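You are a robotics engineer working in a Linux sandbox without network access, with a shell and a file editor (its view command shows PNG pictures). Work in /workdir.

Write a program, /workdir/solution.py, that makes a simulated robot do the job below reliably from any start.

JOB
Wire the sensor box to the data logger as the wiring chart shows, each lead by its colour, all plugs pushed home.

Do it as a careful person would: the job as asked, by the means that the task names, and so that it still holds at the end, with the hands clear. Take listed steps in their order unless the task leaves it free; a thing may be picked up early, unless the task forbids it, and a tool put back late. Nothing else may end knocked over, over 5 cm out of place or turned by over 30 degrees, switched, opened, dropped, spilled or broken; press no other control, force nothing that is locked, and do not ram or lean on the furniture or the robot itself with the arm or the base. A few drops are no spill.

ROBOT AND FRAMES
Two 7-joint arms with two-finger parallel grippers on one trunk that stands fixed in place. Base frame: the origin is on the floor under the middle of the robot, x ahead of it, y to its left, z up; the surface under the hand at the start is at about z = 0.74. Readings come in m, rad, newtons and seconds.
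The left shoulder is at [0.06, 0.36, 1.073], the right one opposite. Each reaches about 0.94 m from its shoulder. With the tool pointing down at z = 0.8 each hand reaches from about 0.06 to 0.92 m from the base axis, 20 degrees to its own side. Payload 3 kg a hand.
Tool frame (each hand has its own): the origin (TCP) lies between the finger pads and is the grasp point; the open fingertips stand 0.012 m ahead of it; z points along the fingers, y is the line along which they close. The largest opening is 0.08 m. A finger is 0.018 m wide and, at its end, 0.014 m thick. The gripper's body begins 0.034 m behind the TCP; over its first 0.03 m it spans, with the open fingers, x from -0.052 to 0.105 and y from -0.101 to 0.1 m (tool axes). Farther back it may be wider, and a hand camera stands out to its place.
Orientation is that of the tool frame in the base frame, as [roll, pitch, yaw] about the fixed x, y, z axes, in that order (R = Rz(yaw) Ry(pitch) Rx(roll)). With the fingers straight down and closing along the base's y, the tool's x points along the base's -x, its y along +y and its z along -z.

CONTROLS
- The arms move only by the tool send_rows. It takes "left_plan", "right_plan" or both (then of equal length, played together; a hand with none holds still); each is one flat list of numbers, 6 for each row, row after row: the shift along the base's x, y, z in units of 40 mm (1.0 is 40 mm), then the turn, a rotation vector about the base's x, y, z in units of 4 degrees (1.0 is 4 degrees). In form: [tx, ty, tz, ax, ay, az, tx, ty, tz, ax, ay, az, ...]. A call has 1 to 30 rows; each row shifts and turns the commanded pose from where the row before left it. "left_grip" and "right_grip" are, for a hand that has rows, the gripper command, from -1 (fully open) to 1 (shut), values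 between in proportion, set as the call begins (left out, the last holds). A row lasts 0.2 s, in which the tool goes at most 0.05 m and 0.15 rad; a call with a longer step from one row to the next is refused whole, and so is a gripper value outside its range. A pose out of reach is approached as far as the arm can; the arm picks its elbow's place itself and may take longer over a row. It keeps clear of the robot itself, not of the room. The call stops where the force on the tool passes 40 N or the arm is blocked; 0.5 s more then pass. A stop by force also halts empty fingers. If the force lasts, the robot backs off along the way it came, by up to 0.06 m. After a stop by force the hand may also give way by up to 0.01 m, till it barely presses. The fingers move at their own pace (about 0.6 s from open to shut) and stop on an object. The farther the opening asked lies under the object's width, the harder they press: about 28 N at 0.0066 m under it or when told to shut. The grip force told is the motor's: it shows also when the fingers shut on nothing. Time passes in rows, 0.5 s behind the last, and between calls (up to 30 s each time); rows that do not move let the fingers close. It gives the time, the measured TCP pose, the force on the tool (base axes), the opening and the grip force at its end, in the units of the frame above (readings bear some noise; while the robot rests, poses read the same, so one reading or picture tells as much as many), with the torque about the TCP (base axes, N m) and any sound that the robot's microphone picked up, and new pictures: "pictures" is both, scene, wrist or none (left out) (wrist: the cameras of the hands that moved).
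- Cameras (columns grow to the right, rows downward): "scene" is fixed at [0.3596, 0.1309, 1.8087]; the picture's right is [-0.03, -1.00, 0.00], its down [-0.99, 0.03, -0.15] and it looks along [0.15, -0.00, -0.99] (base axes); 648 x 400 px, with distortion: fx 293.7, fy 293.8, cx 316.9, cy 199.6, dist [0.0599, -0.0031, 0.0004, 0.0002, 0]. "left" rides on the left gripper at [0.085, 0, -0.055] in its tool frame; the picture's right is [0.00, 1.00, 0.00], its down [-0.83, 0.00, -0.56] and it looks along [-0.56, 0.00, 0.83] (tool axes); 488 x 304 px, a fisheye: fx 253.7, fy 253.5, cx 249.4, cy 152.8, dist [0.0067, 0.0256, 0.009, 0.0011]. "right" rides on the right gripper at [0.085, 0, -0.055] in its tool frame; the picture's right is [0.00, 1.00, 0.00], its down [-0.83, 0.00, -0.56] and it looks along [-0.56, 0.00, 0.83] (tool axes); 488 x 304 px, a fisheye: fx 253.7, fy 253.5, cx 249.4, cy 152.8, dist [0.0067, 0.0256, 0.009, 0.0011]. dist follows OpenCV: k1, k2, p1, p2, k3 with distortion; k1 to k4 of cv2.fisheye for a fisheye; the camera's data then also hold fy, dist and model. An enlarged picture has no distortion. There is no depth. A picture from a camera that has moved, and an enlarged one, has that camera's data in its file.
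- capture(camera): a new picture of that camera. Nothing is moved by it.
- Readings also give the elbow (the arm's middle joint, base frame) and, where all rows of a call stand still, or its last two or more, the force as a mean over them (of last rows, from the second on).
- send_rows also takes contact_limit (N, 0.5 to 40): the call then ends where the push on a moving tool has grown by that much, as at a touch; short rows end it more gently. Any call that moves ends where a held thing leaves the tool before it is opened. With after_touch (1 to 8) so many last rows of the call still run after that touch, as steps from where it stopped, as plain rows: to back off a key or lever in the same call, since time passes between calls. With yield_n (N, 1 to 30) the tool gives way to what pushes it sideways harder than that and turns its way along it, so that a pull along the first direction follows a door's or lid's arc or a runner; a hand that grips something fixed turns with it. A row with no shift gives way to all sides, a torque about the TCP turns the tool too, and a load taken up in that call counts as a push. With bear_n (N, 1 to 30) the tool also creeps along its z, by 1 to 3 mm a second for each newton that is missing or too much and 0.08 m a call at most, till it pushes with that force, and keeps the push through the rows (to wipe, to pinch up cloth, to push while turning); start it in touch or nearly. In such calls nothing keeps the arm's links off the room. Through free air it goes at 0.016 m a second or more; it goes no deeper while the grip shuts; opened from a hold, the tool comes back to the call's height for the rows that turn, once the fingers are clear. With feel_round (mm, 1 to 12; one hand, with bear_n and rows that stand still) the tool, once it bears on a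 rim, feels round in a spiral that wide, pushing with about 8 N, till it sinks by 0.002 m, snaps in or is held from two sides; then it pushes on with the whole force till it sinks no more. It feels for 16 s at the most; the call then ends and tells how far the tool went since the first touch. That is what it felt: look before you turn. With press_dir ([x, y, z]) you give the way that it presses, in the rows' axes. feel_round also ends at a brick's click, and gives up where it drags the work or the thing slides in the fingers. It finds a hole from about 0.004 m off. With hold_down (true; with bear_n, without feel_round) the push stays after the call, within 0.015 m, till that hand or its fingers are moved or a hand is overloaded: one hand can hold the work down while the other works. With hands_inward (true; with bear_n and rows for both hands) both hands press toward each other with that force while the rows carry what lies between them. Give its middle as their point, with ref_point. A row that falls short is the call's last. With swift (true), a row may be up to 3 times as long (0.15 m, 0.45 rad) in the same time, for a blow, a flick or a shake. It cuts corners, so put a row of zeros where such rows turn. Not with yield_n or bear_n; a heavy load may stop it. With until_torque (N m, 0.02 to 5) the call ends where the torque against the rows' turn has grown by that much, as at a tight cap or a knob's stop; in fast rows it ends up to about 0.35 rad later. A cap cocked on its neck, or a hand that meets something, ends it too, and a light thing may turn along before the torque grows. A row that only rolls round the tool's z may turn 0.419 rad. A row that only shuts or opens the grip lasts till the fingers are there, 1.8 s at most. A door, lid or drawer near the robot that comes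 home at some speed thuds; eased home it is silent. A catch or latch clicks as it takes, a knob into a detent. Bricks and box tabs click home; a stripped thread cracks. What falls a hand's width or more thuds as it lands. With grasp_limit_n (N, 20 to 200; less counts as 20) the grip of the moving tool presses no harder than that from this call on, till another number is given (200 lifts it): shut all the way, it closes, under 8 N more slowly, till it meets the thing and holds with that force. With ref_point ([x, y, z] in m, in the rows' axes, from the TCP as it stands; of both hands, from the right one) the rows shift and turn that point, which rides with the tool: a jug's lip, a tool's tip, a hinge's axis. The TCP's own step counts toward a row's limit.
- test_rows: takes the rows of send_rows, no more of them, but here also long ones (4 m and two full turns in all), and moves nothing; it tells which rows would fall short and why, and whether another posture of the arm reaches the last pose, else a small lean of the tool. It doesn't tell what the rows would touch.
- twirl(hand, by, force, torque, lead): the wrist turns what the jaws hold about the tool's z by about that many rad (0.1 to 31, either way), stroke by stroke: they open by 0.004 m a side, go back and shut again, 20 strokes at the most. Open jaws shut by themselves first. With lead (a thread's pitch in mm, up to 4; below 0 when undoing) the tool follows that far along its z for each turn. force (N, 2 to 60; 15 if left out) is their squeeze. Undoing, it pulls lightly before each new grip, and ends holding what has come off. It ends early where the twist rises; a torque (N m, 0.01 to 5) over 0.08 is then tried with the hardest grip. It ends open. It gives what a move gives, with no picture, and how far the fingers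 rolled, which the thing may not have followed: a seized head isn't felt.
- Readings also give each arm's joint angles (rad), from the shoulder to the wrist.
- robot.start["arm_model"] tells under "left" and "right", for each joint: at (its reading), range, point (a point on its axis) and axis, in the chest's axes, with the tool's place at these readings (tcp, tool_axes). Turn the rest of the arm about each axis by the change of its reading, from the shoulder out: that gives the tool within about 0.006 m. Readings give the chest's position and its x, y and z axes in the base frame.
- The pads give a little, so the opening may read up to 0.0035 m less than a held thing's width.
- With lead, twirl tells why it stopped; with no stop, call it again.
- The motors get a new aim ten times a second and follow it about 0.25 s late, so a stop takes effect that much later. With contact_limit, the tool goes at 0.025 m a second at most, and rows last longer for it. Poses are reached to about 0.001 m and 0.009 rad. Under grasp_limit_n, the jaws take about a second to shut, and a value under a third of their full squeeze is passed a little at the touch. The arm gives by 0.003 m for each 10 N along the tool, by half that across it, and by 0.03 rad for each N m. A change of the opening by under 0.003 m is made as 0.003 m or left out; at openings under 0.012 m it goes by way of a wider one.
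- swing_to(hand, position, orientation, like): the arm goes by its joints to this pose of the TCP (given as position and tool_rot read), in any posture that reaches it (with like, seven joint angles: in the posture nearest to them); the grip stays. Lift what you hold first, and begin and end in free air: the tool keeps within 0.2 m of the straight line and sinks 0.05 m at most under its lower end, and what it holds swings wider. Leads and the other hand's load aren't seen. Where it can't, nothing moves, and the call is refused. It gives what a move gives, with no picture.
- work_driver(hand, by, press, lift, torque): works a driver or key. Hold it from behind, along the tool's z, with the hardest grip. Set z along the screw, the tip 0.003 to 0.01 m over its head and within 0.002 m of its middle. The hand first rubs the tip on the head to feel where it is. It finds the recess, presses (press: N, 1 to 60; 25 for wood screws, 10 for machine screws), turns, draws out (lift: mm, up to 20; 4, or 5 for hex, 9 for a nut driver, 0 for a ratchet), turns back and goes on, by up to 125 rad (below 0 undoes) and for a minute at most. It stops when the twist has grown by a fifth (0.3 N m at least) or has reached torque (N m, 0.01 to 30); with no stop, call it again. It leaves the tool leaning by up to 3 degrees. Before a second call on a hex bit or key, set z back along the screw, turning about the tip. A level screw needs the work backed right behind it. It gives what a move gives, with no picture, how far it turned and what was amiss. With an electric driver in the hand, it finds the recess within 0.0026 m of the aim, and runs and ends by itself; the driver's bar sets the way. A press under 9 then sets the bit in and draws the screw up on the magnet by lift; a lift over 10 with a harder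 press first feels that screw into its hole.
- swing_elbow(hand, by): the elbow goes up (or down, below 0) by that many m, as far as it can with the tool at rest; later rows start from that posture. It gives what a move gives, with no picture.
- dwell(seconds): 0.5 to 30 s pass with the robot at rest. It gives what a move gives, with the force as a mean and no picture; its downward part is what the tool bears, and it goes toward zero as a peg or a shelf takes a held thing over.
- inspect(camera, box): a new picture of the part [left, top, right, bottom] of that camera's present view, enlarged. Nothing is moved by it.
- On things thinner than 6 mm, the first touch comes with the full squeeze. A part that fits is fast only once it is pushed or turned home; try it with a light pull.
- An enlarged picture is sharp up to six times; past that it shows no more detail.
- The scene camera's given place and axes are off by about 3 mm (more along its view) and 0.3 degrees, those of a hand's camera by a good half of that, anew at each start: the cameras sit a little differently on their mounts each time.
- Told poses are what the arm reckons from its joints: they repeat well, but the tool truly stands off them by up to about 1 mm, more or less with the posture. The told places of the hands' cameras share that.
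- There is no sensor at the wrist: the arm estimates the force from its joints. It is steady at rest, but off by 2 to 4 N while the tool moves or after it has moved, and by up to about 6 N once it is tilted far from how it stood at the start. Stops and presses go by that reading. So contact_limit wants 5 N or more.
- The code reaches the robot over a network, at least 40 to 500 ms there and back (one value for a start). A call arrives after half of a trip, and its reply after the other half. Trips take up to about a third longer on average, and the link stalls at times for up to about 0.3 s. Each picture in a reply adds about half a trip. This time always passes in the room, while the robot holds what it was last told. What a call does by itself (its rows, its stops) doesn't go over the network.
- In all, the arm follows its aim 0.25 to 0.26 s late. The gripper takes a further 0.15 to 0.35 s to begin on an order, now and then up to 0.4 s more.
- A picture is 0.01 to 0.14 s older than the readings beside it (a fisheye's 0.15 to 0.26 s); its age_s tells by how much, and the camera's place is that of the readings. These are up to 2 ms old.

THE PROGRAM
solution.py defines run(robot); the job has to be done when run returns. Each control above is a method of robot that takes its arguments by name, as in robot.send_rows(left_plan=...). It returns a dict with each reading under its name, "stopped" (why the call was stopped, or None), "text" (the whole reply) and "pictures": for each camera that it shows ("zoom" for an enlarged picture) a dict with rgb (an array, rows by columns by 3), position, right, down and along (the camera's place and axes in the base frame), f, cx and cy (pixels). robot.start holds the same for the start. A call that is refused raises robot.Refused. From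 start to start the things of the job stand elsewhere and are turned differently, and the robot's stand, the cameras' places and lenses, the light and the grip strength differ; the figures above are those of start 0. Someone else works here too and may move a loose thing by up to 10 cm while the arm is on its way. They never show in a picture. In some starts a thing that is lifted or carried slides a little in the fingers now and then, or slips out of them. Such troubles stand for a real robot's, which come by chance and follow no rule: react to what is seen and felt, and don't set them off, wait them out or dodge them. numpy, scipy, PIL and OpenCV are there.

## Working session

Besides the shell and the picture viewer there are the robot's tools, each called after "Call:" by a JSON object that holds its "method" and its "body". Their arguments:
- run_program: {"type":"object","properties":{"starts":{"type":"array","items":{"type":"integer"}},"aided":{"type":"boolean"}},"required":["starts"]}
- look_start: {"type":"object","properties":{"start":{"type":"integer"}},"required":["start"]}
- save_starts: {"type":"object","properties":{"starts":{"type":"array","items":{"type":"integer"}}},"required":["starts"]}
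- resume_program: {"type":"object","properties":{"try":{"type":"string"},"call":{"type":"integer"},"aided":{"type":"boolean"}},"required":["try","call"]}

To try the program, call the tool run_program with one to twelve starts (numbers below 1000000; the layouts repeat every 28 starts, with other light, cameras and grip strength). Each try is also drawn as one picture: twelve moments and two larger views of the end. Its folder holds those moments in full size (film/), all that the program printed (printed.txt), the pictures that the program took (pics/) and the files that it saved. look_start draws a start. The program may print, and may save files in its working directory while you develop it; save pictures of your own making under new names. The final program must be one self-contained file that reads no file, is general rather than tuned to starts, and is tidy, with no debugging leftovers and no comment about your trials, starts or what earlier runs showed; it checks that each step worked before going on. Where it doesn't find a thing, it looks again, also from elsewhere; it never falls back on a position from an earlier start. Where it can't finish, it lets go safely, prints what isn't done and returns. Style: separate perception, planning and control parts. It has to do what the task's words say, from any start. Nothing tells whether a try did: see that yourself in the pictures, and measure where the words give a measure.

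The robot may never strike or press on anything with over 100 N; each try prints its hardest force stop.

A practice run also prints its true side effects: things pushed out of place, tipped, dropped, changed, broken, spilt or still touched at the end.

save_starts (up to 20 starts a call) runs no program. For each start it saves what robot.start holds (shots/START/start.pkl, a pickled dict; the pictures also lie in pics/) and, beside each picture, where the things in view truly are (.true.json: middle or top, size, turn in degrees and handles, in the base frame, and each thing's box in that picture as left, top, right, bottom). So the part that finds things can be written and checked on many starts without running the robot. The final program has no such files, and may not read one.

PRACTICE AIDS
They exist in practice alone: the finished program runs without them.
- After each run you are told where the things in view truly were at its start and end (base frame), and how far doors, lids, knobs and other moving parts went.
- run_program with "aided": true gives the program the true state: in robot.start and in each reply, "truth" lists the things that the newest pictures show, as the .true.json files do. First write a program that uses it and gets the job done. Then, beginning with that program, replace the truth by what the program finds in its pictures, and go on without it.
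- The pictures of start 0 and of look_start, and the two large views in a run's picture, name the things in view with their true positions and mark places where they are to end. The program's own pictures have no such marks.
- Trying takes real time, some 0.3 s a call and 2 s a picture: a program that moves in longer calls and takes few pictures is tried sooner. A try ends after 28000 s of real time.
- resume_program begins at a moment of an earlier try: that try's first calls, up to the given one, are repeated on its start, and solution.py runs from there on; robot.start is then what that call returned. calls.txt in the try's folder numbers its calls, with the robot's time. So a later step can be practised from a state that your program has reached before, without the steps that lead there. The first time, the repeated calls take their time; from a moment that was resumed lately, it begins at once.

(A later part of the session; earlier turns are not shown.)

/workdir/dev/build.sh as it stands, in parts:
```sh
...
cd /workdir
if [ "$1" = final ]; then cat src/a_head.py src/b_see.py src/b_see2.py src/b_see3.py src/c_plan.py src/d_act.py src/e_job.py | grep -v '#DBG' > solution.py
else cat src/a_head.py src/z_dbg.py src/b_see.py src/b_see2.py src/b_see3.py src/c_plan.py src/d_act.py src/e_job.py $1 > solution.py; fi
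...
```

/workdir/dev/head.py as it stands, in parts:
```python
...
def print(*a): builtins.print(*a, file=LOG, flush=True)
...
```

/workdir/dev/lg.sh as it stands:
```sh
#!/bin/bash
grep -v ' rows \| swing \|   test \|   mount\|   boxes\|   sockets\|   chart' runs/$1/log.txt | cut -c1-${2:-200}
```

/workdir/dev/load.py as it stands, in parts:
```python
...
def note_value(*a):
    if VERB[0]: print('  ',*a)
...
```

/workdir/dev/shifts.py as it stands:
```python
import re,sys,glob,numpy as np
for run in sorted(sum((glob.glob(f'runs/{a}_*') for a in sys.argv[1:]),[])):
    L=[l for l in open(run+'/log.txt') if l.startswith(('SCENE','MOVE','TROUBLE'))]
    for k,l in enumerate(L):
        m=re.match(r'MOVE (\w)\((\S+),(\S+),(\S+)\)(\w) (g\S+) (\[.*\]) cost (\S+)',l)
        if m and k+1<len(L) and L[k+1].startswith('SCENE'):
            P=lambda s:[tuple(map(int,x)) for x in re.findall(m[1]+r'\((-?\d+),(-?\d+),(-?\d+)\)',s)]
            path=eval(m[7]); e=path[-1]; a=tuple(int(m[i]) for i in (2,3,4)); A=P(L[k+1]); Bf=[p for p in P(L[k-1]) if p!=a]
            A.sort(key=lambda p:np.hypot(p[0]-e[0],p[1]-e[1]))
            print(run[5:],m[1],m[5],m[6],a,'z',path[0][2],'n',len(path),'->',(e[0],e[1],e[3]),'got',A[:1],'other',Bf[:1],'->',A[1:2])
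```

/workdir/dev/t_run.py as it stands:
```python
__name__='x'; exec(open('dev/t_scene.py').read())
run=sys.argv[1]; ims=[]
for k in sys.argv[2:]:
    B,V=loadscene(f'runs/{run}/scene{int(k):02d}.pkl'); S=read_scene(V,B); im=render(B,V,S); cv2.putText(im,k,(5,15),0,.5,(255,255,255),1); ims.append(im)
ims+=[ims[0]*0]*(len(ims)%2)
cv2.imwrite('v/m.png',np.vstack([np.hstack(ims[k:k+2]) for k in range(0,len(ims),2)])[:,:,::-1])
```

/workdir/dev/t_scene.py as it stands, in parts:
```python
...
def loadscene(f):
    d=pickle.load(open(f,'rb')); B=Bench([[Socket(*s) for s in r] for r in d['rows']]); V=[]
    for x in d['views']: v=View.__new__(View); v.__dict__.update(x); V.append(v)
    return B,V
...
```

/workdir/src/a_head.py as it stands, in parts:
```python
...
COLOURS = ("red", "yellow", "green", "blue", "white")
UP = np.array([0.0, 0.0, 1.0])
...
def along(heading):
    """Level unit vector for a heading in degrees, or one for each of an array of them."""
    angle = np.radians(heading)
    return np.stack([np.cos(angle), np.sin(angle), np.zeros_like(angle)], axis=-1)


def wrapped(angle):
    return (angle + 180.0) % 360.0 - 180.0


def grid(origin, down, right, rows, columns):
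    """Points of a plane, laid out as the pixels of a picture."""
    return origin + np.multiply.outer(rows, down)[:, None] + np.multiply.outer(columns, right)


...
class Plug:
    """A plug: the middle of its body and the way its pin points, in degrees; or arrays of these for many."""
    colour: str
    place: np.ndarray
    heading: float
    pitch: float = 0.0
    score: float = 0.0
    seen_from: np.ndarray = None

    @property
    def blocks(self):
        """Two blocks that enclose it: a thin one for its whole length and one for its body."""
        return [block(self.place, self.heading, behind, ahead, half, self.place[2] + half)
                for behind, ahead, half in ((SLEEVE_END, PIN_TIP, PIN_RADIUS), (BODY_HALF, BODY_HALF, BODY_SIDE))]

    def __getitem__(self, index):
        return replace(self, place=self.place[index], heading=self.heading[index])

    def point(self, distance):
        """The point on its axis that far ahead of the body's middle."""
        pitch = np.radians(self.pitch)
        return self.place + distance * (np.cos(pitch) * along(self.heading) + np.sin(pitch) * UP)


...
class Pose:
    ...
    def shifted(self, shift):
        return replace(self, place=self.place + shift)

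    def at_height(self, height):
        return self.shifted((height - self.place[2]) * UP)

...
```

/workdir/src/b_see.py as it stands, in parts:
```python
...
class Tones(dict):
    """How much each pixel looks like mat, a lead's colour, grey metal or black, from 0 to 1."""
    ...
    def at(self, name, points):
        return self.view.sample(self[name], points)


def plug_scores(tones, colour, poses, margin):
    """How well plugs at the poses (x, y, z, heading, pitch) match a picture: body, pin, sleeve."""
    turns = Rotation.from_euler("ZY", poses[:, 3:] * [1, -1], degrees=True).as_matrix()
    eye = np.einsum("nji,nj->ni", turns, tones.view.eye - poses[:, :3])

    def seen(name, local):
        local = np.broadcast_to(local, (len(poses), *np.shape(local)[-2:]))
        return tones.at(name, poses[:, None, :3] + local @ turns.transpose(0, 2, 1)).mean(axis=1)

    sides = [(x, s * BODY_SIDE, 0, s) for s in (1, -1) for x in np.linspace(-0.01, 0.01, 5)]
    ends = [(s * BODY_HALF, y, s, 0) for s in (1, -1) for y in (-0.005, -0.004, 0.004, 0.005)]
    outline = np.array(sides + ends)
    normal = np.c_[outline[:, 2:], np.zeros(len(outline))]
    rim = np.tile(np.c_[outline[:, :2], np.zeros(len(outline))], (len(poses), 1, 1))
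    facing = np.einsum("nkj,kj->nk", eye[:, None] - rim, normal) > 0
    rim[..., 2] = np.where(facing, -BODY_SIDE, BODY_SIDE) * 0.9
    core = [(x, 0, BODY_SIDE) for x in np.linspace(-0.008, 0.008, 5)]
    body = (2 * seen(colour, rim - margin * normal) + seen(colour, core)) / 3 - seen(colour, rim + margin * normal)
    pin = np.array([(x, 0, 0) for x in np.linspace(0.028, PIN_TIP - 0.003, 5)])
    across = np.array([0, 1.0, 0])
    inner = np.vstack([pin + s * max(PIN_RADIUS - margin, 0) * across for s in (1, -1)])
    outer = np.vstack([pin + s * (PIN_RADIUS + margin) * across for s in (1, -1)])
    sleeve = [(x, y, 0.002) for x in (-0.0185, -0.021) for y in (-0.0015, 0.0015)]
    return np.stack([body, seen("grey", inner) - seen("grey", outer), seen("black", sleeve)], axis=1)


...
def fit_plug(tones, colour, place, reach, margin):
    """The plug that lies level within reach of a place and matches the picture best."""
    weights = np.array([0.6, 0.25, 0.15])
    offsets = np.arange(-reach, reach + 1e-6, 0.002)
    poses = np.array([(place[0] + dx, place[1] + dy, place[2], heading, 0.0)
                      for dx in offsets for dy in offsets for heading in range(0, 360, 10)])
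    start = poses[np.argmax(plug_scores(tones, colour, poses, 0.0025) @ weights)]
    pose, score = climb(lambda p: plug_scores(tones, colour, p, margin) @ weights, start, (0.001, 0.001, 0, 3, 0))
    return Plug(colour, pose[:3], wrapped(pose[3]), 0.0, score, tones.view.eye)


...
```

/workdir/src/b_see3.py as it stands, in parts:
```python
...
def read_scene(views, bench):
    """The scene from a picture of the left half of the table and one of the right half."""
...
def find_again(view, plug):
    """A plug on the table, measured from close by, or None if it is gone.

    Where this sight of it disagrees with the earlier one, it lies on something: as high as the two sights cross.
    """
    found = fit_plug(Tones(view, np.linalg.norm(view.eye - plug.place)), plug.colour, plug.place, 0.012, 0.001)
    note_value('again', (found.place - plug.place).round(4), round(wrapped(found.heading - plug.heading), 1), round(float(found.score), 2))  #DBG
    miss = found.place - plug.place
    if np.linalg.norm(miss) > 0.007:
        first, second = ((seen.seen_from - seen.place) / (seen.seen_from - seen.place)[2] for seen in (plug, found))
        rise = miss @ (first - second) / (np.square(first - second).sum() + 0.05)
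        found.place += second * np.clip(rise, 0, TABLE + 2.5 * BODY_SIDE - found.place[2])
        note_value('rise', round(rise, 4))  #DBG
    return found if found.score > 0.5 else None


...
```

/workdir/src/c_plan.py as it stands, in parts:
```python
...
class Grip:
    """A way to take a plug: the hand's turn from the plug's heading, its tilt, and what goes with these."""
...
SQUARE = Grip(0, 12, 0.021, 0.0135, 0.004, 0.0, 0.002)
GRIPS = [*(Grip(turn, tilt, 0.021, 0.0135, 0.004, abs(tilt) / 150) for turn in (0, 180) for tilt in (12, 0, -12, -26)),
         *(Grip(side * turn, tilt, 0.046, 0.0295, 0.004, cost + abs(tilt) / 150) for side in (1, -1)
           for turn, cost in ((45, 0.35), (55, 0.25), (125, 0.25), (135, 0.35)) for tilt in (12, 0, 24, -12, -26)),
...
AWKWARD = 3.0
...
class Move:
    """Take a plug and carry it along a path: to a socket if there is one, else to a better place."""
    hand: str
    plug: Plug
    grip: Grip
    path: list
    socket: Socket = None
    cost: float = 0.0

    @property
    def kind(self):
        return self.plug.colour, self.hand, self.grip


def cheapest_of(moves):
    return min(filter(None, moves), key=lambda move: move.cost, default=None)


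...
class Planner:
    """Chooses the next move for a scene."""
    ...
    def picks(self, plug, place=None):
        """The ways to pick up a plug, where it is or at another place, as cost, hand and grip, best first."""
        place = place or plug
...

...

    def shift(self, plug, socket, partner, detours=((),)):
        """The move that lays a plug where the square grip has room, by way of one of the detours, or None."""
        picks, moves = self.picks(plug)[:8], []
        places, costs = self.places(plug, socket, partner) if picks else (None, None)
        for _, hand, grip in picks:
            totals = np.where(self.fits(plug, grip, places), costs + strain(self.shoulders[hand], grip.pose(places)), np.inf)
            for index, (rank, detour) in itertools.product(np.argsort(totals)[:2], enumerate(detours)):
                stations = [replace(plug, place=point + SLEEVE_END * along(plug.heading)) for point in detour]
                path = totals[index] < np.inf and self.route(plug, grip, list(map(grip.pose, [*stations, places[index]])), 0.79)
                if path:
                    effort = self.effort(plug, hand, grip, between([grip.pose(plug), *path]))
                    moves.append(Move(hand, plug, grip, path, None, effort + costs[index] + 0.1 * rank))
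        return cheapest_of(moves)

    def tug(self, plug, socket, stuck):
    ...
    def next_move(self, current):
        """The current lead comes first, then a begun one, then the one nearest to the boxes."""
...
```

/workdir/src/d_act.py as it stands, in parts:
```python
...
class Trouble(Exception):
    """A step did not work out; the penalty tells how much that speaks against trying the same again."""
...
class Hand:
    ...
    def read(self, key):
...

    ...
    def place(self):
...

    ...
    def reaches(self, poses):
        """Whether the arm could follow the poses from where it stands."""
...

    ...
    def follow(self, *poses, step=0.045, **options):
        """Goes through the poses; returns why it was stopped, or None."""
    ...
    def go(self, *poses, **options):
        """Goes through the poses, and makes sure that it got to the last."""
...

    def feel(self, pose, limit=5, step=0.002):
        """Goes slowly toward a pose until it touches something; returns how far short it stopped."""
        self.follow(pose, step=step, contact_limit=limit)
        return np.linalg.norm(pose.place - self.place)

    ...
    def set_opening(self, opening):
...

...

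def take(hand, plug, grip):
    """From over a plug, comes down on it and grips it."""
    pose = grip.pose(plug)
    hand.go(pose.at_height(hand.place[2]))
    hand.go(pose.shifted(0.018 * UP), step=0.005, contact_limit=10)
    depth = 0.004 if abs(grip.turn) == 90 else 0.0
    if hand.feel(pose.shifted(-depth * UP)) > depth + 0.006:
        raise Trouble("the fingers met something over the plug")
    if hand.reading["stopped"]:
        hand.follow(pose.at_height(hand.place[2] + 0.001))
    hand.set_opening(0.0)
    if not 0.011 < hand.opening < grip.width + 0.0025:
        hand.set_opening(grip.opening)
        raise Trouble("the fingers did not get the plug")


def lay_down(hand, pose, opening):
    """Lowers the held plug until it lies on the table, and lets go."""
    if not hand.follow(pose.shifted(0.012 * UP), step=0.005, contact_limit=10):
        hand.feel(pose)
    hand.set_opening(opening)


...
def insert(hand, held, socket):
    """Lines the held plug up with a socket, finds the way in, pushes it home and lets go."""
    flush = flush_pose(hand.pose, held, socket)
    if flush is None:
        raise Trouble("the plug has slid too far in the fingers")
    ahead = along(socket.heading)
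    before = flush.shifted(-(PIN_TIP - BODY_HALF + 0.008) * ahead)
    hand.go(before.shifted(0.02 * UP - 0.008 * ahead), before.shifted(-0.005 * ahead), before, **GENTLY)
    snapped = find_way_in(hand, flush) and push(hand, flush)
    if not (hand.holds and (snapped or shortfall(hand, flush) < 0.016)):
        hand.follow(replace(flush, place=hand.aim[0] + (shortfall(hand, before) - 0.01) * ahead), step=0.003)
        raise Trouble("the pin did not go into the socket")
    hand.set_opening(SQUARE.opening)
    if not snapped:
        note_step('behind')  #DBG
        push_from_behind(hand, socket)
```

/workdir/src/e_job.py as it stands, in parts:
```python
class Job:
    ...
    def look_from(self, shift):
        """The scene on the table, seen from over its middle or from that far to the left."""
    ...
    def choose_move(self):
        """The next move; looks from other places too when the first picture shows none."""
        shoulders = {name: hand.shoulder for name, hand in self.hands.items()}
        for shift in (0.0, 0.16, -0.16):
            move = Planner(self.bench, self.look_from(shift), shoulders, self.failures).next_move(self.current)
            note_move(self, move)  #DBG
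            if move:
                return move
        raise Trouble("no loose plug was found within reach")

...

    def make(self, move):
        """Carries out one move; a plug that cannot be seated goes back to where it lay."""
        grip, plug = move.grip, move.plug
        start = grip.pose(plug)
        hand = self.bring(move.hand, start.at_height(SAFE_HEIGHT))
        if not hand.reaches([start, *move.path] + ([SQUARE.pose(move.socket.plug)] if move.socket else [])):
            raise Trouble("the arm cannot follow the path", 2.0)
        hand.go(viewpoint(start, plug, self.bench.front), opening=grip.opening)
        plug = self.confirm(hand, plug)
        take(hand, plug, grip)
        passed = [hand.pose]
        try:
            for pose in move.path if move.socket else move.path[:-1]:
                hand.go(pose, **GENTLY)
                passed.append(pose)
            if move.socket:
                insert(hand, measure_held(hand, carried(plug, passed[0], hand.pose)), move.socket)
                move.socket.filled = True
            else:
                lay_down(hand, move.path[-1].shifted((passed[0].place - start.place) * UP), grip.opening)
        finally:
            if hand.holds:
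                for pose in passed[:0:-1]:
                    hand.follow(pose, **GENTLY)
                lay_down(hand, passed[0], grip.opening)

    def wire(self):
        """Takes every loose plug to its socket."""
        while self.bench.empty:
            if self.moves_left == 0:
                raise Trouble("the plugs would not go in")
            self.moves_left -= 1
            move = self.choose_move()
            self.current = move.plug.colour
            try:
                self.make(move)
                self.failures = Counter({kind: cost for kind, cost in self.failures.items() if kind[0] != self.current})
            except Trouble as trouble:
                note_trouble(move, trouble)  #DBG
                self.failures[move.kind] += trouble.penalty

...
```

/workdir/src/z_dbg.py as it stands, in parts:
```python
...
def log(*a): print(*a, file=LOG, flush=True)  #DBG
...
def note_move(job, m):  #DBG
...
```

```bash
cd /workdir && dev/lg.sh 021_start8 170 | head -44; python3 dev/t_run.py 021_start2 5 6 7 15 16 22
```

```text
SCENE 1 b(217,-282,-92)0.95 b(202,216,88)0.95 g(51,-219,-88)0.88 g(70,279,91)0.85 r(103,-231,-88)0.96 r(113,268,90)0.90 w(137,-285,-87)0.94 w(156,212,92)0.88 y(257,-271,-
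MOVE g(51,-219,-88)R g125/12 [(53, -221, 790, -88), (200, -252, 790, -88), (172, -222, 790, -80), (172, -222, 758, -80)] cost 0.7
   again [0.0013 0.0003 0.    ] 0.9 0.9
SCENE 2 b(217,-282,-91)0.96 b(201,216,88)0.95 g(166,-217,-139)0.93 g(66,216,91)0.88 r(103,-231,-88)0.95 r(113,268,91)0.91 w(137,-286,-87)0.95 w(156,212,92)0.89 y(257,-271
MOVE g(66,216,91)L g-125/0 [(66, 216, 790, 91), (110, 216, 790, 91), (110, 190, 790, 40), (110, 190, 756, 40)] cost 1.1
   again [-0.0017 -0.0021  0.    ] -0.1 0.95
SCENE 3 b(218,-282,-91)0.96 b(203,216,88)0.92 g(165,-216,-132)0.90 g(106,206,100)0.83 r(104,-231,-89)0.95 r(118,268,86)0.89 w(138,-286,-88)0.94 w(158,212,92)0.86 y(258,-2
MOVE g(106,206,100)L g-125/0 [(107, 206, 790, 100), (170, 160, 790, 40), (170, 160, 756, 40)] cost 1.1
   again [-0.0001 -0.002   0.    ] -1.0 0.91
SCENE 4 b(218,-281,-92)0.95 b(203,216,87)0.84 g(163,-217,-135)0.90 g(170,175,-72)0.62 r(104,-227,-89)0.95 r(184,261,109)0.92 w(137,-285,-88)0.93 w(180,209,106)0.65 y(258,
MOVE g(170,175,-72)L insert [(172, 179, 810, -72), (161, 93, 810, 0), (161, 93, 810, 0)] cost 0.0
   again [ 0.0018 -0.011   0.    ] -1.3 0.49
   rise 0.008
TROUBLE the plug is no longer there
SCENE 5 b(218,-282,-91)0.95 b(203,215,87)0.84 g(164,-217,-135)0.90 g(171,174,-72)0.62 r(104,-228,-89)0.95 r(184,261,110)0.92 w(138,-286,-88)0.93 w(180,208,106)0.66 y(258,
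MOVE g(171,174,-72)L insert [(172, 178, 810, -72), (161, 93, 810, 0), (161, 93, 810, 0)] cost 0.5
   again [ 0.0022 -0.01    0.    ] -1.2 0.5
   rise 0.0074
TROUBLE the plug is no longer there
SCENE 6 b(218,-282,-91)0.95 b(203,216,87)0.83 g(163,-217,-135)0.90 g(170,174,-72)0.61 r(104,-228,-89)0.95 r(184,261,110)0.90 w(137,-286,-87)0.92 w(180,208,106)0.65 y(258,
MOVE g(170,174,-72)L insert [(172, 178, 810, -72), (161, 93, 810, 0), (161, 93, 810, 0)] cost 1.0
   again [ 0.0018 -0.0108  0.    ] -1.7 0.5
   rise 0.0079
TROUBLE the plug is no longer there
SCENE 7 b(218,-282,-91)0.94 b(203,216,87)0.84 g(163,-217,-135)0.89 g(171,174,-72)0.63 r(104,-228,-89)0.95 r(184,261,110)0.91 w(138,-286,-88)0.93 w(180,208,106)0.65 y(258,
MOVE g(163,-217,-135)L g0/0 [(163, -217, 790, -135), (180, -279, 790, -90), (180, -279, 756, -90)] cost 0.3
   again [ 0.0006 -0.0001  0.    ] 0.9 0.89
SCENE 8 b(218,-281,-92)0.94 b(203,216,88)0.84 g(182,-285,-108)0.89 g(170,176,97)0.66 r(104,-228,-89)0.95 r(184,261,109)0.91 w(138,-283,-84)0.94 w(180,209,105)0.68 y(258,-
MOVE g(182,-285,-108)L insert [(181, -281, 810, -108), (159, -92, 810, 0), (159, -92, 810, 0)] cost 0.1
   again [ 0.0009 -0.0015  0.    ] 0.2 0.92
   held tip [0.2 0.  0.6] head -0.6 pitch 0.3 0.77
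   home True 12 [-1.4 -0.3  0.5] 35.6
SCENE 9 b(218,-282,-91)0.94 b(203,215,87)0.85 g(155,182,170)0.71 r(104,-228,-89)0.94 r(184,260,109)0.91 w(138,-283,-84)0.94 w(181,211,105)0.79 y(258,-271,-91)0.96 y(242,2
MOVE g(155,182,170)R insert [(151, 181, 810, 170), (161, 93, 810, 0), (161, 93, 810, 0)] cost 0.9
   again [-0.0055  0.0006  0.    ] 5.5 0.83
   held tip [-2.2  0.6 16.1] head 0.2 pitch 15.4 0.68
TROUBLE the plug has slid too far in the fingers
SCENE 10 b(218,-281,-87)0.97 b(202,214,84)0.84 g(154,187,164)0.75 r(103,-227,-87)0.96 r(182,262,107)0.91 w(137,-283,-84)0.95 w(180,216,-79)0.67 w(178,202,-76)0.51 y(257,-
MOVE g(154,187,164)L g180/-26 [(150, 186, 790, 164), (133, 216, 790, 50), (133, 216, 759, 50)] cost 0.6
   again [-0.0006 -0.0033  0.    ] 3.1 0.94
SCENE 11 b(219,-281,-87)0.97 b(203,213,84)0.83 g(128,225,53)0.85 r(104,-227,-87)0.95 r(184,262,108)0.92 w(138,-283,-84)0.94 w(182,212,-77)0.72 y(258,-271,-91)0.96 y(242,2
MOVE g(128,225,53)L insert [(131, 221, 810, 53), (161, 93, 810, 0), (161, 93, 810, 0)] cost 0.0
   again [-0.0009 -0.001   0.    ] -0.7 0.82
   held tip [-0.5  0.4 -0.8] head 0.2 pitch -1.5 0.75
```

View /workdir/v/m.png

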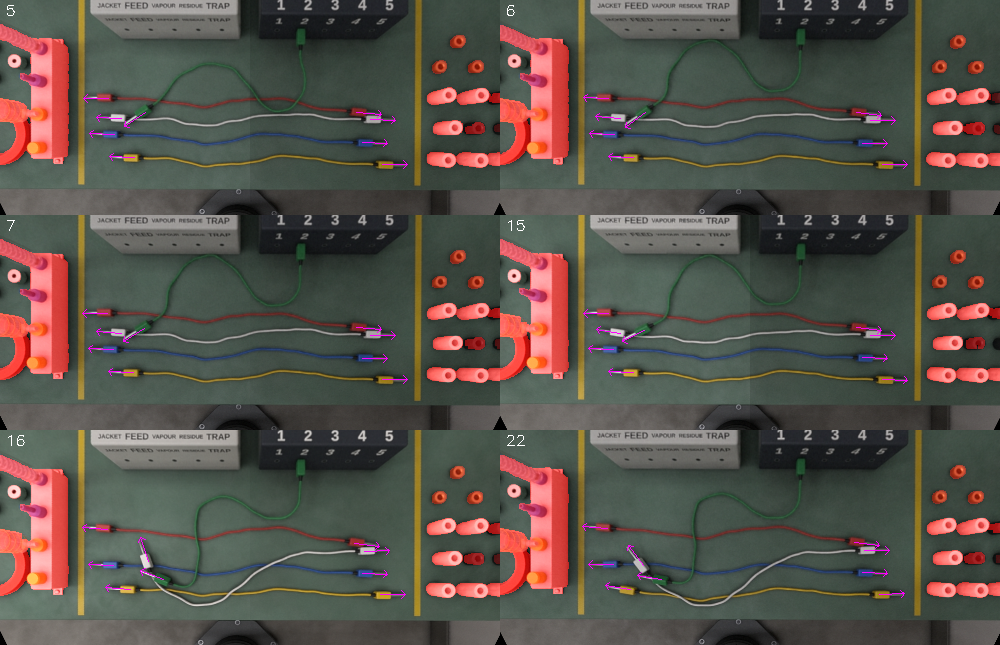

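```bash
cd /workdir && python3 dev/t_run.py 021_start8 3 4 8 9 10 11; cp v/m.png v/m1.png; grep -n -A12 'MOVE g' runs/021_start8/log.txt | grep "_grip': 1.0" | cut -c1-130; cat dev/t_run.py; grep -c . runs/021_start8/calls.txt; ls runs/021_start8/pics | grep png | head -30 | tr '\n' ' '; grep inspect runs/021_start8/calls.txt | head -18 | tr '\n' ';'
```

```text
27-    47.0 r rows 1 {'right_grip': 1.0} -> [ 0.584  -0.1302  0.7579] 38.1 12.2 F [0.3, 0.0, 0.9] w 0.0133 q [ 0.25  0.62  0.13  2
46-    89.9 l rows 1 {'left_grip': 1.0} -> [0.5678 0.3048 0.756 ] -34.4 0.1 F [-0.4, -0.1, 2.7] w 0.0133 q [ 0.1   0.52  0.01  2.3
64-    125.7 l rows 1 {'left_grip': 1.0} -> [0.5288 0.2951 0.7561] -25.5 0.1 F [0.4, -0.8, 2.3] w 0.0133 q [ 0.11  0.47  0.02  2.4
111-    211.7 l rows 1 {'left_grip': 1.0} -> [ 0.4731 -0.1259  0.7562] -134.2 -0.0 F [-1.0, 0.0, 2.2] w 0.013 q [ 0.83  0.76  0.03
128-    245.1 l rows 1 {'left_grip': 1.0} -> [ 0.4558 -0.1911  0.7578] -108.4 12.1 F [0.2, 0.3, 1.7] w 0.013 q [ 0.72  0.84  0.23 
162-    309.1 r rows 1 {'right_grip': 1.0} -> [0.4793 0.2724 0.7585] 174.8 12.1 F [0.8, 0.9, 0.9] w 0.0133 q [ 0.86  1.21  0.17  0
186-    363.3 l rows 1 {'left_grip': 1.0} -> [0.4859 0.2743 0.7579] -12.5 -25.8 F [-1.7, -1.1, 0.0] w 0.0133 q [ 0.24  0.51 -0.03 
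203-    397.8 l rows 1 {'left_grip': 1.0} -> [0.5034 0.3108 0.7582] 52.3 11.8 F [-0.1, -2.2, 1.6] w 0.013 q [ 0.22  0.44 -0.18  2.
__name__='x'; exec(open('dev/t_scene.py').read())
run=sys.argv[1]; ims=[]
for k in sys.argv[2:]:
    B,V=loadscene(f'runs/{run}/scene{int(k):02d}.pkl'); S=read_scene(V,B); im=render(B,V,S); cv2.putText(im,k,(5,15),0,.5,(255,255,255),1); ims.append(im)
ims+=[ims[0]*0]*(len(ims)%2)
cv2.imwrite('v/m.png',np.vstack([np.hstack(ims[k:k+2]) for k in range(0,len(ims),2)])[:,:,::-1])
614
000_left.png 000_right.png 000_scene.png 005_left.png 009_zoom.png 017_zoom.png 022_zoom.png 026_zoom.png 027_zoom.png 033_zoom.png 052_zoom.png 053_zoom.png 061_zoom.png 079_zoom.png 080_zoom.png 086_zoom.png 102_zoom.png 103_zoom.png 109_zoom.png 114_zoom.png 115_zoom.png 121_zoom.png 126_zoom.png 127_zoom.png 132_zoom.png 137_zoom.png 138_zoom.png 144_zoom.png 159_zoom.png 160_zoom.png 8 10.9 s inspect;14 21.0 s inspect;18 26.6 s inspect;21 30.5 s inspect;22 30.9 s inspect;27 38.7 s inspect;41 70.3 s inspect;42 70.8 s inspect;48 81.7 s inspect;62 109.4 s inspect;63 109.9 s inspect;68 117.5 s inspect;81 143.3 s inspect;82 143.8 s inspect;87 151.8 s inspect;91 160.2 s inspect;92 160.6 s inspect;97 168.6 s inspect;
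```

View /workdir/v/m1.png

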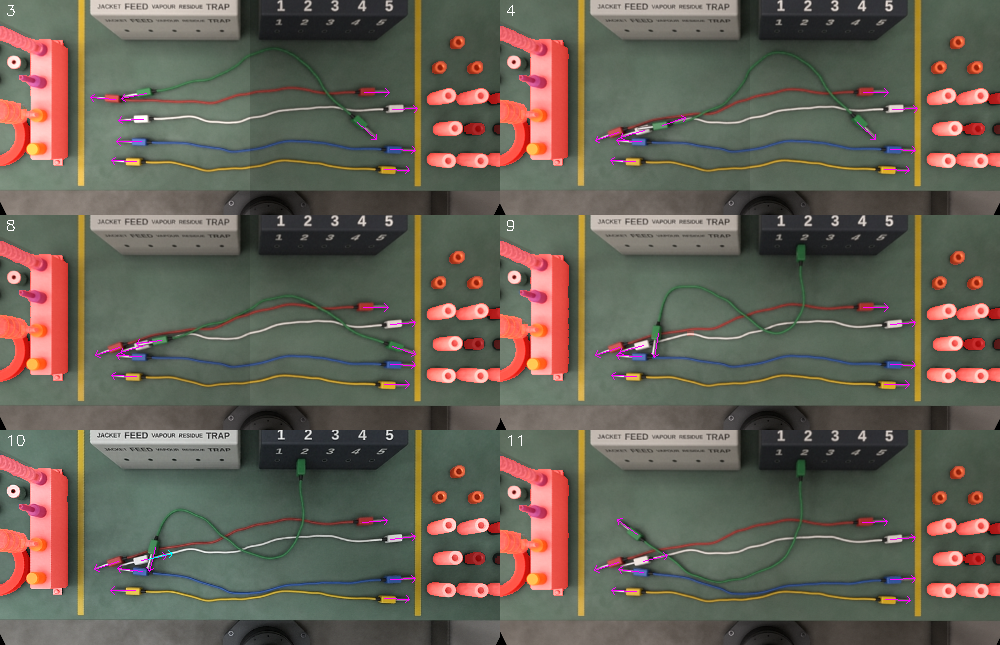

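```bash
cd /workdir && for r in 021_start4 021_start7; do grep -h -B10 -A0 'TROUBLE the fingers met' runs/$r/log.txt | cut -c1-190; done; python3 dev/shifts.py 021; grep -h '   home\|seated' runs/021_*/log.txt | awk '/home/{n[$2" "$3]++} /seated/{print} END{for(k in n) printf "%s:%d ", k, n[k]}'; grep -h 'contact_limit.: 14.*stopped' runs/021_*/log.txt | cut -c1-200
```

```text
    304.4 l swing -> [0.5049 0.0905 1.107 ] -0.2 -12.9 F [-0.4, 0.7, -1.3] w 0.0209 q [ 0.57  0.01 -0.06  1.93  0.11  1.4   0.47]  
SCENE 7 b(213,272,90)0.92 b(207,-225,-98)0.92 r(115,-283,-90)0.93 r(113,215,90)0.90 w(158,-269,-90)0.93 w(153,230,90)0.85 y(266,-232,-74)0.96 y(272,258,85)0.93
MOVE r(115,-283,-90)L insert [(115, -278, 810, -90), (160, -136, 810, 0), (160, -136, 810, 0)] cost 0.1
    309.5 l swing -> [ 0.5202 -0.1882  0.9696] -90.0 12.0 F [0.0, 0.7, 0.6] w 0.0209 q [ 0.65  0.55  0.23  1.63  0.03  0.83 -0.75]  
   test every row is in reach
    311.1 l rows 4 {'left_grip': 0.475} -> [ 0.5205 -0.1883  0.8227] -90.0 12.0 F [-1.3, 2.1, -1.1] w 0.0209 q [ 0.66  0.78  0.22  1.64 -0.01  0.58 -0.75]  
   again [0.     0.0021 0.    ] -0.1 0.93
    313.4 l rows 1  -> [ 0.52   -0.186   0.8231] -90.0 12.0 F [-1.4, 1.8, -2.3] w 0.0209 q [ 0.66  0.78  0.22  1.65 -0.01  0.57 -0.76]  
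    316.1 l rows 10 {'contact_limit': 10} -> [ 0.5203 -0.1864  0.7754] -90.0 12.0 F [-0.3, 2.9, -2.9] w 0.0209 q [ 0.69  0.87  0.19  1.62  0.01  0.52 -0.78]  
    318.4 l rows 10 {'contact_limit': 5} -> [ 0.5202 -0.1864  0.7649] -90.0 12.0 F [-2.3, 0.8, -0.5] w 0.0209 q [ 0.69  0.9   0.19  1.6   0.    0.5  -0.78] stopped in row 8 (left hand): the 
TROUBLE the fingers met something over the plug
SCENE 1 b(232,232,93)0.97 b(208,-265,-87)0.96 g(83,211,94)0.89 g(77,-287,-87)0.83 r(117,216,92)0.94 r(27,-266,-80)0.92 w(165,-214,-90)0.96 w(157,283,89)0.84 y(247,-266,-87)0.96 y(271,231,93)
MOVE r(117,216,92)L g125/0 [(117, 217, 880, 92), (161, 262, 880, 92), (190, 200, 880, 80), (190, 200, 756, 80)] cost 0.9
    36.5 r swing -> [ 0.3798 -0.5201  1.1202] -20.2 -15.0 F [1.3, 0.1, 1.3] w 0.08 q [-0.55 -0.45  0.09  2.36  0.01  1.49 -0.13]  
    40.2 l swing -> [0.5183 0.2062 0.97  ] -142.7 -0.2 F [-0.4, 0.1, 0.1] w 0.08 q [ 0.22 -0.05  0.11  2.41  0.    0.77 -2.17]  
   test every row is in reach
    42.0 l rows 4 {'left_grip': -0.1499999999999999} -> [0.5183 0.2064 0.8216] -142.6 -0.0 F [-1.6, -0.8, 0.7] w 0.046 q [ 0.32  0.3   0.    2.45 -0.    0.4  -2.16]  
   again [ 0.002  -0.0012  0.    ] 0.7 0.95
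    44.6 l rows 1  -> [0.5203 0.2055 0.8212] -142.1 -0.0 F [-1.0, -0.1, 2.0] w 0.046 q [ 0.32  0.3   0.    2.44 -0.    0.4  -2.15]  
    47.4 l rows 10 {'contact_limit': 10} -> [0.5206 0.2059 0.7749] -142.1 -0.0 F [-1.3, -1.2, 2.7] w 0.046 q [ 0.31  0.43  0.01  2.41 -0.01  0.3  -2.15]  
    49.6 l rows 10 {'contact_limit': 5} -> [0.521  0.2055 0.766 ] -142.1 0.0 F [-1.4, -0.8, 1.7] w 0.046 q [ 0.31  0.46  0.01  2.4  -0.02  0.28 -2.15] stopped in row 8 (left hand): the force
TROUBLE the fingers met something over the plug
021_start1 g L g-125/24 (67, 156, 96) z 790 n 3 -> (112, 115, 60) got [(114, 117, 71)] other [(3, -336, -83)] -> [(2, -333, -81)]
021_start1 g R g135/0 (2, -333, -81) z 790 n 3 -> (180, -220, -30) got [(184, -248, -123)] other [(114, 117, 71)] -> [(117, 166, 56)]
021_start1 g R g90/12 (174, -256, -116) z 790 n 3 -> (243, -221, -80) got [(238, -221, -78)] other [] -> []
021_start2 g L g-135/0 (66, 260, 89) z 790 n 3 -> (150, 210, 70) got [(144, 214, 132)] other [(67, -239, -90)] -> [(74, -231, -104)]
021_start2 g R g125/0 (74, -231, -104) z 790 n 4 -> (110, -170, -40) got [(119, -214, -119)] other [(144, 214, 132)] -> [(143, 209, 124)]
021_start2 g R g125/-26 (119, -214, -119) z 790 n 3 -> (108, -266, -60) got [(109, -272, -71)] other [(143, 209, 124)] -> [(143, 208, 123)]
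021_start2 g L g125/0 (150, 210, 117) z 790 n 3 -> (220, 170, 70) got [(217, 171, 69)] other [] -> []
021_start2 g L g180/12 (218, 175, 81) z 790 n 3 -> (158, 192, 50) got [(169, 205, 64)] other [] -> []
021_start2 g R g90/12 (169, 205, 64) z 790 n 3 -> (227, 119, 70) got [(241, 131, 90)] other [] -> []
021_start2 r R g180/-26 (144, -198, -80) z 790 n 3 -> (113, -176, -50) got [(109, -182, -61)] other [] -> []
021_start4 g L g-125/12 (68, 156, 98) z 790 n 3 -> (193, 121, 100) got [(196, 122, 155)] other [(2, -336, -81)] -> [(5, -304, -81)]
021_start4 g R g0/12 (196, 122, 155) z 790 n 4 -> (181, 147, 70) got [(182, 150, 67)] other [(5, -304, -81)] -> [(23, -250, -82)]
021_start4 g L g-90/-26 (23, -250, -82) z 790 n 3 -> (193, -194, -40) got [(190, -191, -43)] other [(182, 150, 67)] -> [(190, 184, 41)]
021_start4 g R g125/0 (191, -190, -41) z 790 n 3 -> (250, -180, -80) got [(261, -187, -131)] other [] -> []
021_start6 r L g55/0 (101, -149, -103) z 790 n 4 -> (150, -170, -70) got [(151, -174, -55)] other [(-16, 334, 77)] -> [(9, 258, 71)]
021_start6 r L g0/0 (151, -174, -55) z 790 n 4 -> (160, -220, -80) got [(160, -223, -67)] other [(9, 258, 71)] -> [(36, 199, 57)]
021_start6 r L g-55/24 (36, 199, 57) z 790 n 3 -> (115, 201, 40) got [(112, 201, 34)] other [(160, -223, -67)] -> [(159, -228, -65)]
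021_start6 g R g55/0 (75, -158, -68) z 790 n 3 -> (140, -160, -60) got [(128, -168, -29)] other [(152, 301, 63)] -> [(158, 282, 85)]
021_start6 g R g55/24 (156, 285, 71) z 790 n 3 -> (186, 276, 80) got [(188, 280, 82)] other [] -> []
021_start7 r L g-55/0 (116, 216, 91) z 880 n 4 -> (180, 210, 80) got [(180, 211, 65)] other [(26, -266, -80)] -> [(43, -193, -77)]
021_start7 r R g90/20 (43, -193, -77) z 790 n 3 -> (123, -214, -40) got [(112, -236, -75)] other [(180, 211, 65)] -> [(181, 230, 64)]
021_start7 r L g180/-26 (181, 259, 76) z 790 n 3 -> (122, 266, 70) got [(120, 270, 70)] other [] -> []
021_start7 g L g-125/0 (83, 211, 94) z 790 n 3 -> (190, 190, 90) got [(189, 190, 100)] other [(76, -288, -89)] -> [(76, -285, -87)]
021_start7 g R g125/-12 (76, -285, -87) z 790 n 3 -> (149, -278, -60) got [(152, -289, -79)] other [(189, 190, 100)] -> [(190, 195, 102)]
021_start8 g R g125/12 (51, -219, -88) z 790 n 4 -> (172, -222, -80) got [(166, -217, -139)] other [(70, 279, 91)] -> [(66, 216, 91)]
021_start8 g L g-125/0 (66, 216, 91) z 790 n 4 -> (110, 190, 40) got [(106, 206, 100)] other [(166, -217, -139)] -> [(165, -216, -132)]
021_start8 g L g-125/0 (106, 206, 100) z 790 n 3 -> (170, 160, 40) got [(170, 175, -72)] other [(165, -216, -132)] -> [(163, -217, -135)]
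021_start8 g L g0/0 (163, -217, -135) z 790 n 3 -> (180, -279, -90) got [(182, -285, -108)] other [(171, 174, -72)] -> [(170, 176, 97)]
021_start8 g L g180/-26 (154, 187, 164) z 790 n 3 -> (133, 216, 50) got [(128, 225, 53)] other [] -> []
021_start8 r R g55/0 (104, -227, -87) z 790 n 3 -> (170, -240, -90) got [(162, -244, -42)] other [(184, 262, 108)] -> [(171, 235, 95)]
021_start8 r L g-55/12 (168, 246, 104) z 790 n 3 -> (123, 250, 60) got [(105, 255, 46)] other [] -> []
021_start8 b L g-125/-12 (245, 221, 102) z 790 n 3 -> (208, 209, 90) got [(211, 213, 102)] other [] -> []
   seated [0.2, -0.5, -0.1, 0.0, 0.1] [0.61, 0.61, 0.61, 0.59, 0.56]
   seated [-0.1, 0.0, -0.9, -0.3, -0.4] [0.65, 0.65, 0.67, 0.62, 0.65]
   seated [-0.4, -0.7, -0.3, -0.4, -0.3] [0.59, 0.61, 0.59, 0.58, 0.55]
   seated [-0.8, -0.1, -0.8, -0.1, -0.4] [0.65, 0.64, 0.68, 0.63, 0.67]
   seated [-0.9, -1.2, -0.5, -0.1, -0.4] [0.58, 0.6, 0.58, 0.57, 0.54]
   seated [-0.5, -0.1, -1.1, -0.1, -0.2] [0.65, 0.65, 0.67, 0.63, 0.66]
   seated [-0.3, -1.6, -0.3, -0.2, -0.3] [0.6, 0.61, 0.59, 0.58, 0.55]
   seated [-0.3, -0.0, -0.7, -0.1, -0.1] [0.65, 0.66, 0.69, 0.63, 0.66]
   seated [-0.0, -1.5, -0.2, 0.1, 0.2] [0.6, 0.63, 0.61, 0.6, 0.56]
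   seated [-0.3, 0.2, -0.7, -0.1, -0.3] [0.68, 0.66, 0.68, 0.64, 0.67]
   seated [-0.5, -1.2, -0.2, -0.2, -0.4] [0.59, 0.6, 0.58, 0.57, 0.54]
   seated [-0.8, -0.7, 0.7, -0.5, -0.4] [0.67, 0.66, 0.68, 0.64, 0.68]
True 16:2 True 17:6 True 18:2 True 11:1 True 12:7 True 13:15 True 14:16 True 15:11 
```

```bash
cd /workdir && cp -r src src_021 && python3 - <<'EOF'
def sub(path, old, new, count=1):
    s=open(path).read()
    assert s.count(old)>=1, (path, old)
    open(path,'w').write(s.replace(old,new,count))

# d. cable cue
p='src/b_see.py'
sub(p,'match a picture: body, pin, sleeve."""','match a picture, by body, pin, sleeve and cable."""')
sub(p,'''    return np.stack([body, seen("grey", inner) - seen("grey", outer), seen("black", sleeve)], axis=1)''',
'''    cable = np.max([seen(colour, [(-0.027, y / 2, 0), (-0.032, y, 0)]) for y in (-0.003, 0, 0.003)], axis=0)
    return 0.55 * body + 0.22 * (seen("grey", inner) - seen("grey", outer)) + 0.15 * seen("black", sleeve) + 0.08 * cable''')
sub(p,'''    weights = np.array([0.6, 0.25, 0.15])
''','')
sub(p,'0.0025) @ weights)]','0.0025))]')
sub(p,'p, margin) @ weights, start','p, margin), start')

# crossing cables
sub('src/a_head.py','''    seen_from: np.ndarray = None
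''','''    seen_from: np.ndarray = None
    crossed: bool = False
''')
p='src/b_see3.py'
sub(p,'''    found = fit_plug(Tones(view, np.linalg.norm(view.eye - plug.place)), plug.colour, plug.place, 0.012, 0.001)
''','''    tones = Tones(view, np.linalg.norm(view.eye - plug.place))
    found = fit_plug(tones, plug.colour, plug.place, 0.012, 0.001)
    beside = grid(found.place - 0.003 * UP, along(found.heading), along(found.heading + 90),
                  np.linspace(-0.014, 0.008, 12), np.outer((1, -1), np.linspace(0.009, 0.015, 4)).ravel())
    found.crossed = max(tones.at(colour, beside).mean() for colour in COLOURS if colour != plug.colour) > 0.1
    note_value('crossed', {c[0]: round(float(tones.at(c, beside).mean()), 2) for c in COLOURS if c != plug.colour})  #DBG
''')
sub(p,'return found if found.score > 0.5 else None','return found if found.score > 0.45 else None')

# planner
p='src/c_plan.py'
sub(p,'Grip(turn, tilt, 0.021, 0.0135, 0.004, abs(tilt) / 150)','Grip(turn, tilt, 0.021, 0.0135, 0.006, abs(tilt) / 150)')
sub(p,'0.046, 0.0295, 0.004, cost','0.046, 0.0295, 0.006, cost')
sub(p,'''    cost: float = 0.0

    @property
    def kind''','''    cost: float = 0.0
    purpose: tuple = ()

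    @property
    def kind''')
sub(p,'''    def shift(self, plug, socket, partner, detours=((),)):''','''    def shift(self, plug, socket, partner, detours=((),), picks=None):''')
sub(p,'picks, moves = self.picks(plug)[:8], []','picks, moves = picks or self.picks(plug)[:8], []')
sub(p,'''                    moves.append(Move(hand, plug, grip, path, None, effort + costs[index] + 0.1 * rank))
        return cheapest_of(moves)
''','''                    moves.append(Move(hand, plug, grip, path, None, effort + costs[index] + 0.1 * rank,
                                      (socket, partner, detours)))
        return cheapest_of(moves)

    def swung(self, move):
        """The shift to make instead when a plug, taken by its corners, has swung into line with the hand; or None."""
        grip = replace(move.grip, turn=180 * (abs(move.grip.turn) > 90), opening=SQUARE.opening)
        plug = replace(move.plug, heading=wrapped(move.plug.heading + move.grip.turn - grip.turn))
        self.reliefs[plug] = self.reliefs[move.plug]
        return self.shift(plug, *move.purpose, picks=[(0.0, move.hand, grip)])
''')

# control
p='src/d_act.py'
s=open(p).read()
a=s.index('def take('); b=s.index('def lay_down')
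s=s[:a]+'''def take(hand, plug, grip):
    """From over a plug, comes down on it and grips it; higher up where another cable is or gets in the way."""
    pose = grip.pose(plug).shifted(plug.crossed * max(0.007 - grip.gap, 0) * UP)
    hand.go(pose.at_height(hand.place[2]))
    hand.go(pose.shifted(0.018 * UP), step=0.005, contact_limit=10)
    depth = 0.004 if abs(grip.turn) == 90 else 0.0
    if hand.feel(pose.shifted(-depth * UP)) > depth + 0.006:
        raise Trouble("the fingers met something over the plug")
    if hand.reading["stopped"]:
        hand.follow(pose.at_height(hand.place[2] + 0.001))
    for _ in range(2):
        hand.set_opening(0.0)
        if 0.011 < hand.opening < grip.width + 0.0015:
            return
        hand.set_opening(grip.opening)
        hand.follow(pose.at_height(hand.place[2] + 0.004))
    raise Trouble("the fingers did not get the plug", 0.8)


'''+s[b:]
open(p,'w').write(s)
sub(p,'def feel(self, pose, limit=5, step=0.002)','def feel(self, pose, limit=6, step=0.002)')
sub(p,'raise Trouble("the plug has slid too far in the fingers")','raise Trouble("the plug sits too far off in the fingers", 0.8)')

# job
p='src/e_job.py'
sub(p,'''        """The next move; looks from other places too when the first picture shows none."""''','''        """The next move and its planner; looks from other places too when the first picture shows none."""''')
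sub(p,'''            move = Planner(self.bench, self.look_from(shift), shoulders, self.failures).next_move(self.current)
            note_move(self, move)  #DBG
            if move:
                return move''','''            planner = Planner(self.bench, self.look_from(shift), shoulders, self.failures)
            move = planner.next_move(self.current)
            note_move(self, move)  #DBG
            if move:
                return move, planner''')
sub(p,'move = self.choose_move()','move, planner = self.choose_move()')
sub(p,'self.make(move)','self.make(move, planner)')
sub(p,'def make(self, move):','def make(self, move, planner):')
sub(p,'''        try:
            for pose in move.path if''','''        try:
            if hand.opening < grip.width / 2:
                instead = planner.swung(move)
                note_move(self, instead)  #DBG
                move = instead if instead and instead.cost < AWKWARD and hand.reaches(instead.path) else move
            for pose in move.path if''')
sub(p,'(passed[0].place - start.place) * UP), grip.opening)','(passed[0].place - start.place) * UP), move.grip.opening)')
sub(p,'lay_down(hand, passed[0], grip.opening)','lay_down(hand, passed[0], move.grip.opening)')
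EOF
dev/build.sh; cat dev/load.py dev/t_scene.py | head -60
```

```text
1399 solution.py
import sys,time,glob,json,os; sys.path.insert(0,'/workdir/dev')
for f in ('a_head','b_see','b_see2','b_see3','c_plan'):
    if os.path.exists(f'/workdir/src/{f}.py'): exec(compile(open(f'/workdir/src/{f}.py').read(),f,'exec'))
from truth import *
np.set_printoptions(suppress=True, linewidth=250, legacy='1.25')
VERB=[True]
def note_value(*a):
    if VERB[0]: print('  ',*a)
log=note_value
IMS=[]
def note_image(n,im): IMS.append(im)
def pic(f):
    p=json.load(open(f[:-4]+'.json')); p['rgb']=cv2.imread(f)[:,:,::-1].copy(); return View(p)
exec(open('dev/load.py').read())
def loadscene(f):
    d=pickle.load(open(f,'rb')); B=Bench([[Socket(*s) for s in r] for r in d['rows']]); V=[]
    for x in d['views']: v=View.__new__(View); v.__dict__.update(x); V.append(v)
    return B,V
def oldscene(i):
    fx,cy=FACE[i]
    B=Bench([[Socket(np.array([fx,cy+s*.137+(2-k)*.043,.78]),0,dict(r='red',y='yellow',w='white',g='green',b='blue')[c]) for k,c in enumerate(cs)] for s,cs in ((1,'rywgb'),(-1,'ygrbw'))])
    return B,[View(pickle.load(open(f'{survey(i)}/b_{h}.pkl','rb'))[0]) for h in ('left','right')]
RGB=dict(red=(255,40,40),yellow=(255,230,0),green=(0,220,60),blue=(60,120,255),white=(255,255,255))
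def render(B,V,S,moves=()):
    off=B.area-B.front
    im=np.where((off[...,1]>0)[...,None],V[0].sample(V[0].rgb,B.area),V[1].sample(V[1].rgb,B.area)).astype(float)
    im[...,0]+=np.minimum(S.clutter*2500,150); im=np.clip(im,0,255).astype(np.uint8)
    px=lambda p:tuple(int(x) for x in B.cells(p)[::-1])
    for p in S.plugs: cv2.arrowedLine(im,px(p.place),px(p.point(.05)),(255,0,255) if p.score>.62 else (0,255,255),1,tipLength=.2)
    for m in moves:
        if m is None: continue
        P=[m.grip.pose(m.plug)]+m.path
        for a,b in zip(P,P[1:]): cv2.line(im,px(a.place),px(b.place),RGB[m.plug.colour],1)
        for a in (P[0],P[-1]): cv2.line(im,px(a.place-.03*along(a.heading+90)),px(a.place+.03*along(a.heading+90)),(0,0,0),2)
    return np.ascontiguousarray(im[::-1,::-1][60:275])
if __name__=='__main__':
    ims=[]
    for i in (10,22,3):
        B,V=loadscene(f'runs/015_start{i}/scene.pkl'); t=time.time(); S=read_scene(V,B); print(time.time()-t,[(p.colour[0],round(float(p.score),2)) for p in S.plugs])
        ims+=[render(B,V,S),cv2.resize(np.hstack([V[0].rgb,V[1].rgb]),(430,215),interpolation=cv2.INTER_AREA)]
    cv2.imwrite('v/m.png',np.vstack([np.hstack(ims[k:k+2]) for k in (0,2,4)])[:,:,::-1])
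```

```bash
cd /workdir && cat > dev/t_rescore.py <<'EOF'
__name__='x'; exec(open('dev/t_scene.py').read())
import re
for run in sys.argv[1:]:
    lines={int(l.split()[1]):l for l in open(f'runs/{run}/log.txt') if l.startswith('SCENE')}
    low=[];extra=[]
    for k,l in lines.items():
        B,V=loadscene(f'runs/{run}/scene{k:02d}.pkl'); S=read_scene(V,B); f=B.front
        old=[(c,int(a),int(b),int(h),float(s)) for c,a,b,h,s in re.findall(r'(\w)\((-?\d+),(-?\d+),(-?\d+)\)(\S+)',l)]
        want=Counter(s.colour for s in B.empty)
        for c in COLOURS:
            ps=[p for p in S.plugs if p.colour==c]
            if len(ps)<want[c]: print(run,k,'missing',c)
            extra+=[round(float(p.score),2) for p in ps[want[c]:]]
            for p in ps[:want[c]]:
                low.append(p.score)
                d=((f[0]-p.place[0])*1e3,(p.place[1]-f[1])*1e3)
                o=[o for o in old if o[0]==c[0] and np.hypot(o[1]-d[0],o[2]-d[1])<5 and abs(wrapped(o[3]-p.heading))<12]
                if not o: print(run,k,c,np.round(d),round(p.heading),round(p.score,2),'old',[o for o in old if o[0]==c[0]])
    print(run,'lowest',np.sort(low)[:4].round(2),'extra',sorted(extra)[-4:])
EOF
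(python3 dev/t_rescore.py 021_start8 021_start2 018_start21 > /tmp/a.txt &  python3 dev/t_rescore.py 018_start3 018_start10 021_start1 021_start6 > /tmp/b.txt; wait); cat /tmp/a.txt /tmp/b.txt | cut -c1-170
```

```text
021_start8 4 green [170. 174.] 96 0.66 old [('g', 163, -217, -135, 0.9), ('g', 170, 175, -72, 0.62)]
021_start8 4 white [180. 208.] -74 0.56 old [('w', 137, -285, -88, 0.93), ('w', 180, 209, 106, 0.65)]
021_start8 5 green [170. 174.] 96 0.68 old [('g', 164, -217, -135, 0.9), ('g', 171, 174, -72, 0.62)]
021_start8 6 green [170. 175.] 96 0.67 old [('g', 163, -217, -135, 0.9), ('g', 170, 174, -72, 0.61)]
021_start8 6 white [180. 208.] -74 0.55 old [('w', 137, -286, -87, 0.92), ('w', 180, 208, 106, 0.65)]
021_start8 7 green [170. 174.] 96 0.68 old [('g', 163, -217, -135, 0.89), ('g', 171, 174, -72, 0.63)]
021_start8 7 white [180. 208.] -75 0.56 old [('w', 138, -286, -88, 0.93), ('w', 180, 208, 106, 0.65)]
021_start8 lowest [0.55 0.56 0.56 0.6 ] extra [0.54]
021_start2 3 red [ 144. -213.] -94 0.71 old [('r', 116, 283, 88, 0.88), ('r', 146, -213, 110, 0.59)]
021_start2 lowest [0.65 0.7  0.7  0.71] extra [0.53]
018_start21 5 white [ 180. -281.] -86 0.95 old [('w', 180, -281, 93, 0.81)]
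018_start21 lowest [0.76 0.76 0.76 0.77] extra [0.52]
018_start3 5 missing white
018_start3 6 missing white
018_start3 lowest [0.73 0.76 0.77 0.77] extra [0.51, 0.52, 0.53, 0.56]
018_start10 lowest [0.66 0.78 0.8  0.81] extra []
021_start1 lowest [0.68 0.75 0.83 0.84] extra []
021_start6 lowest [0.74 0.78 0.81 0.83] extra []
```

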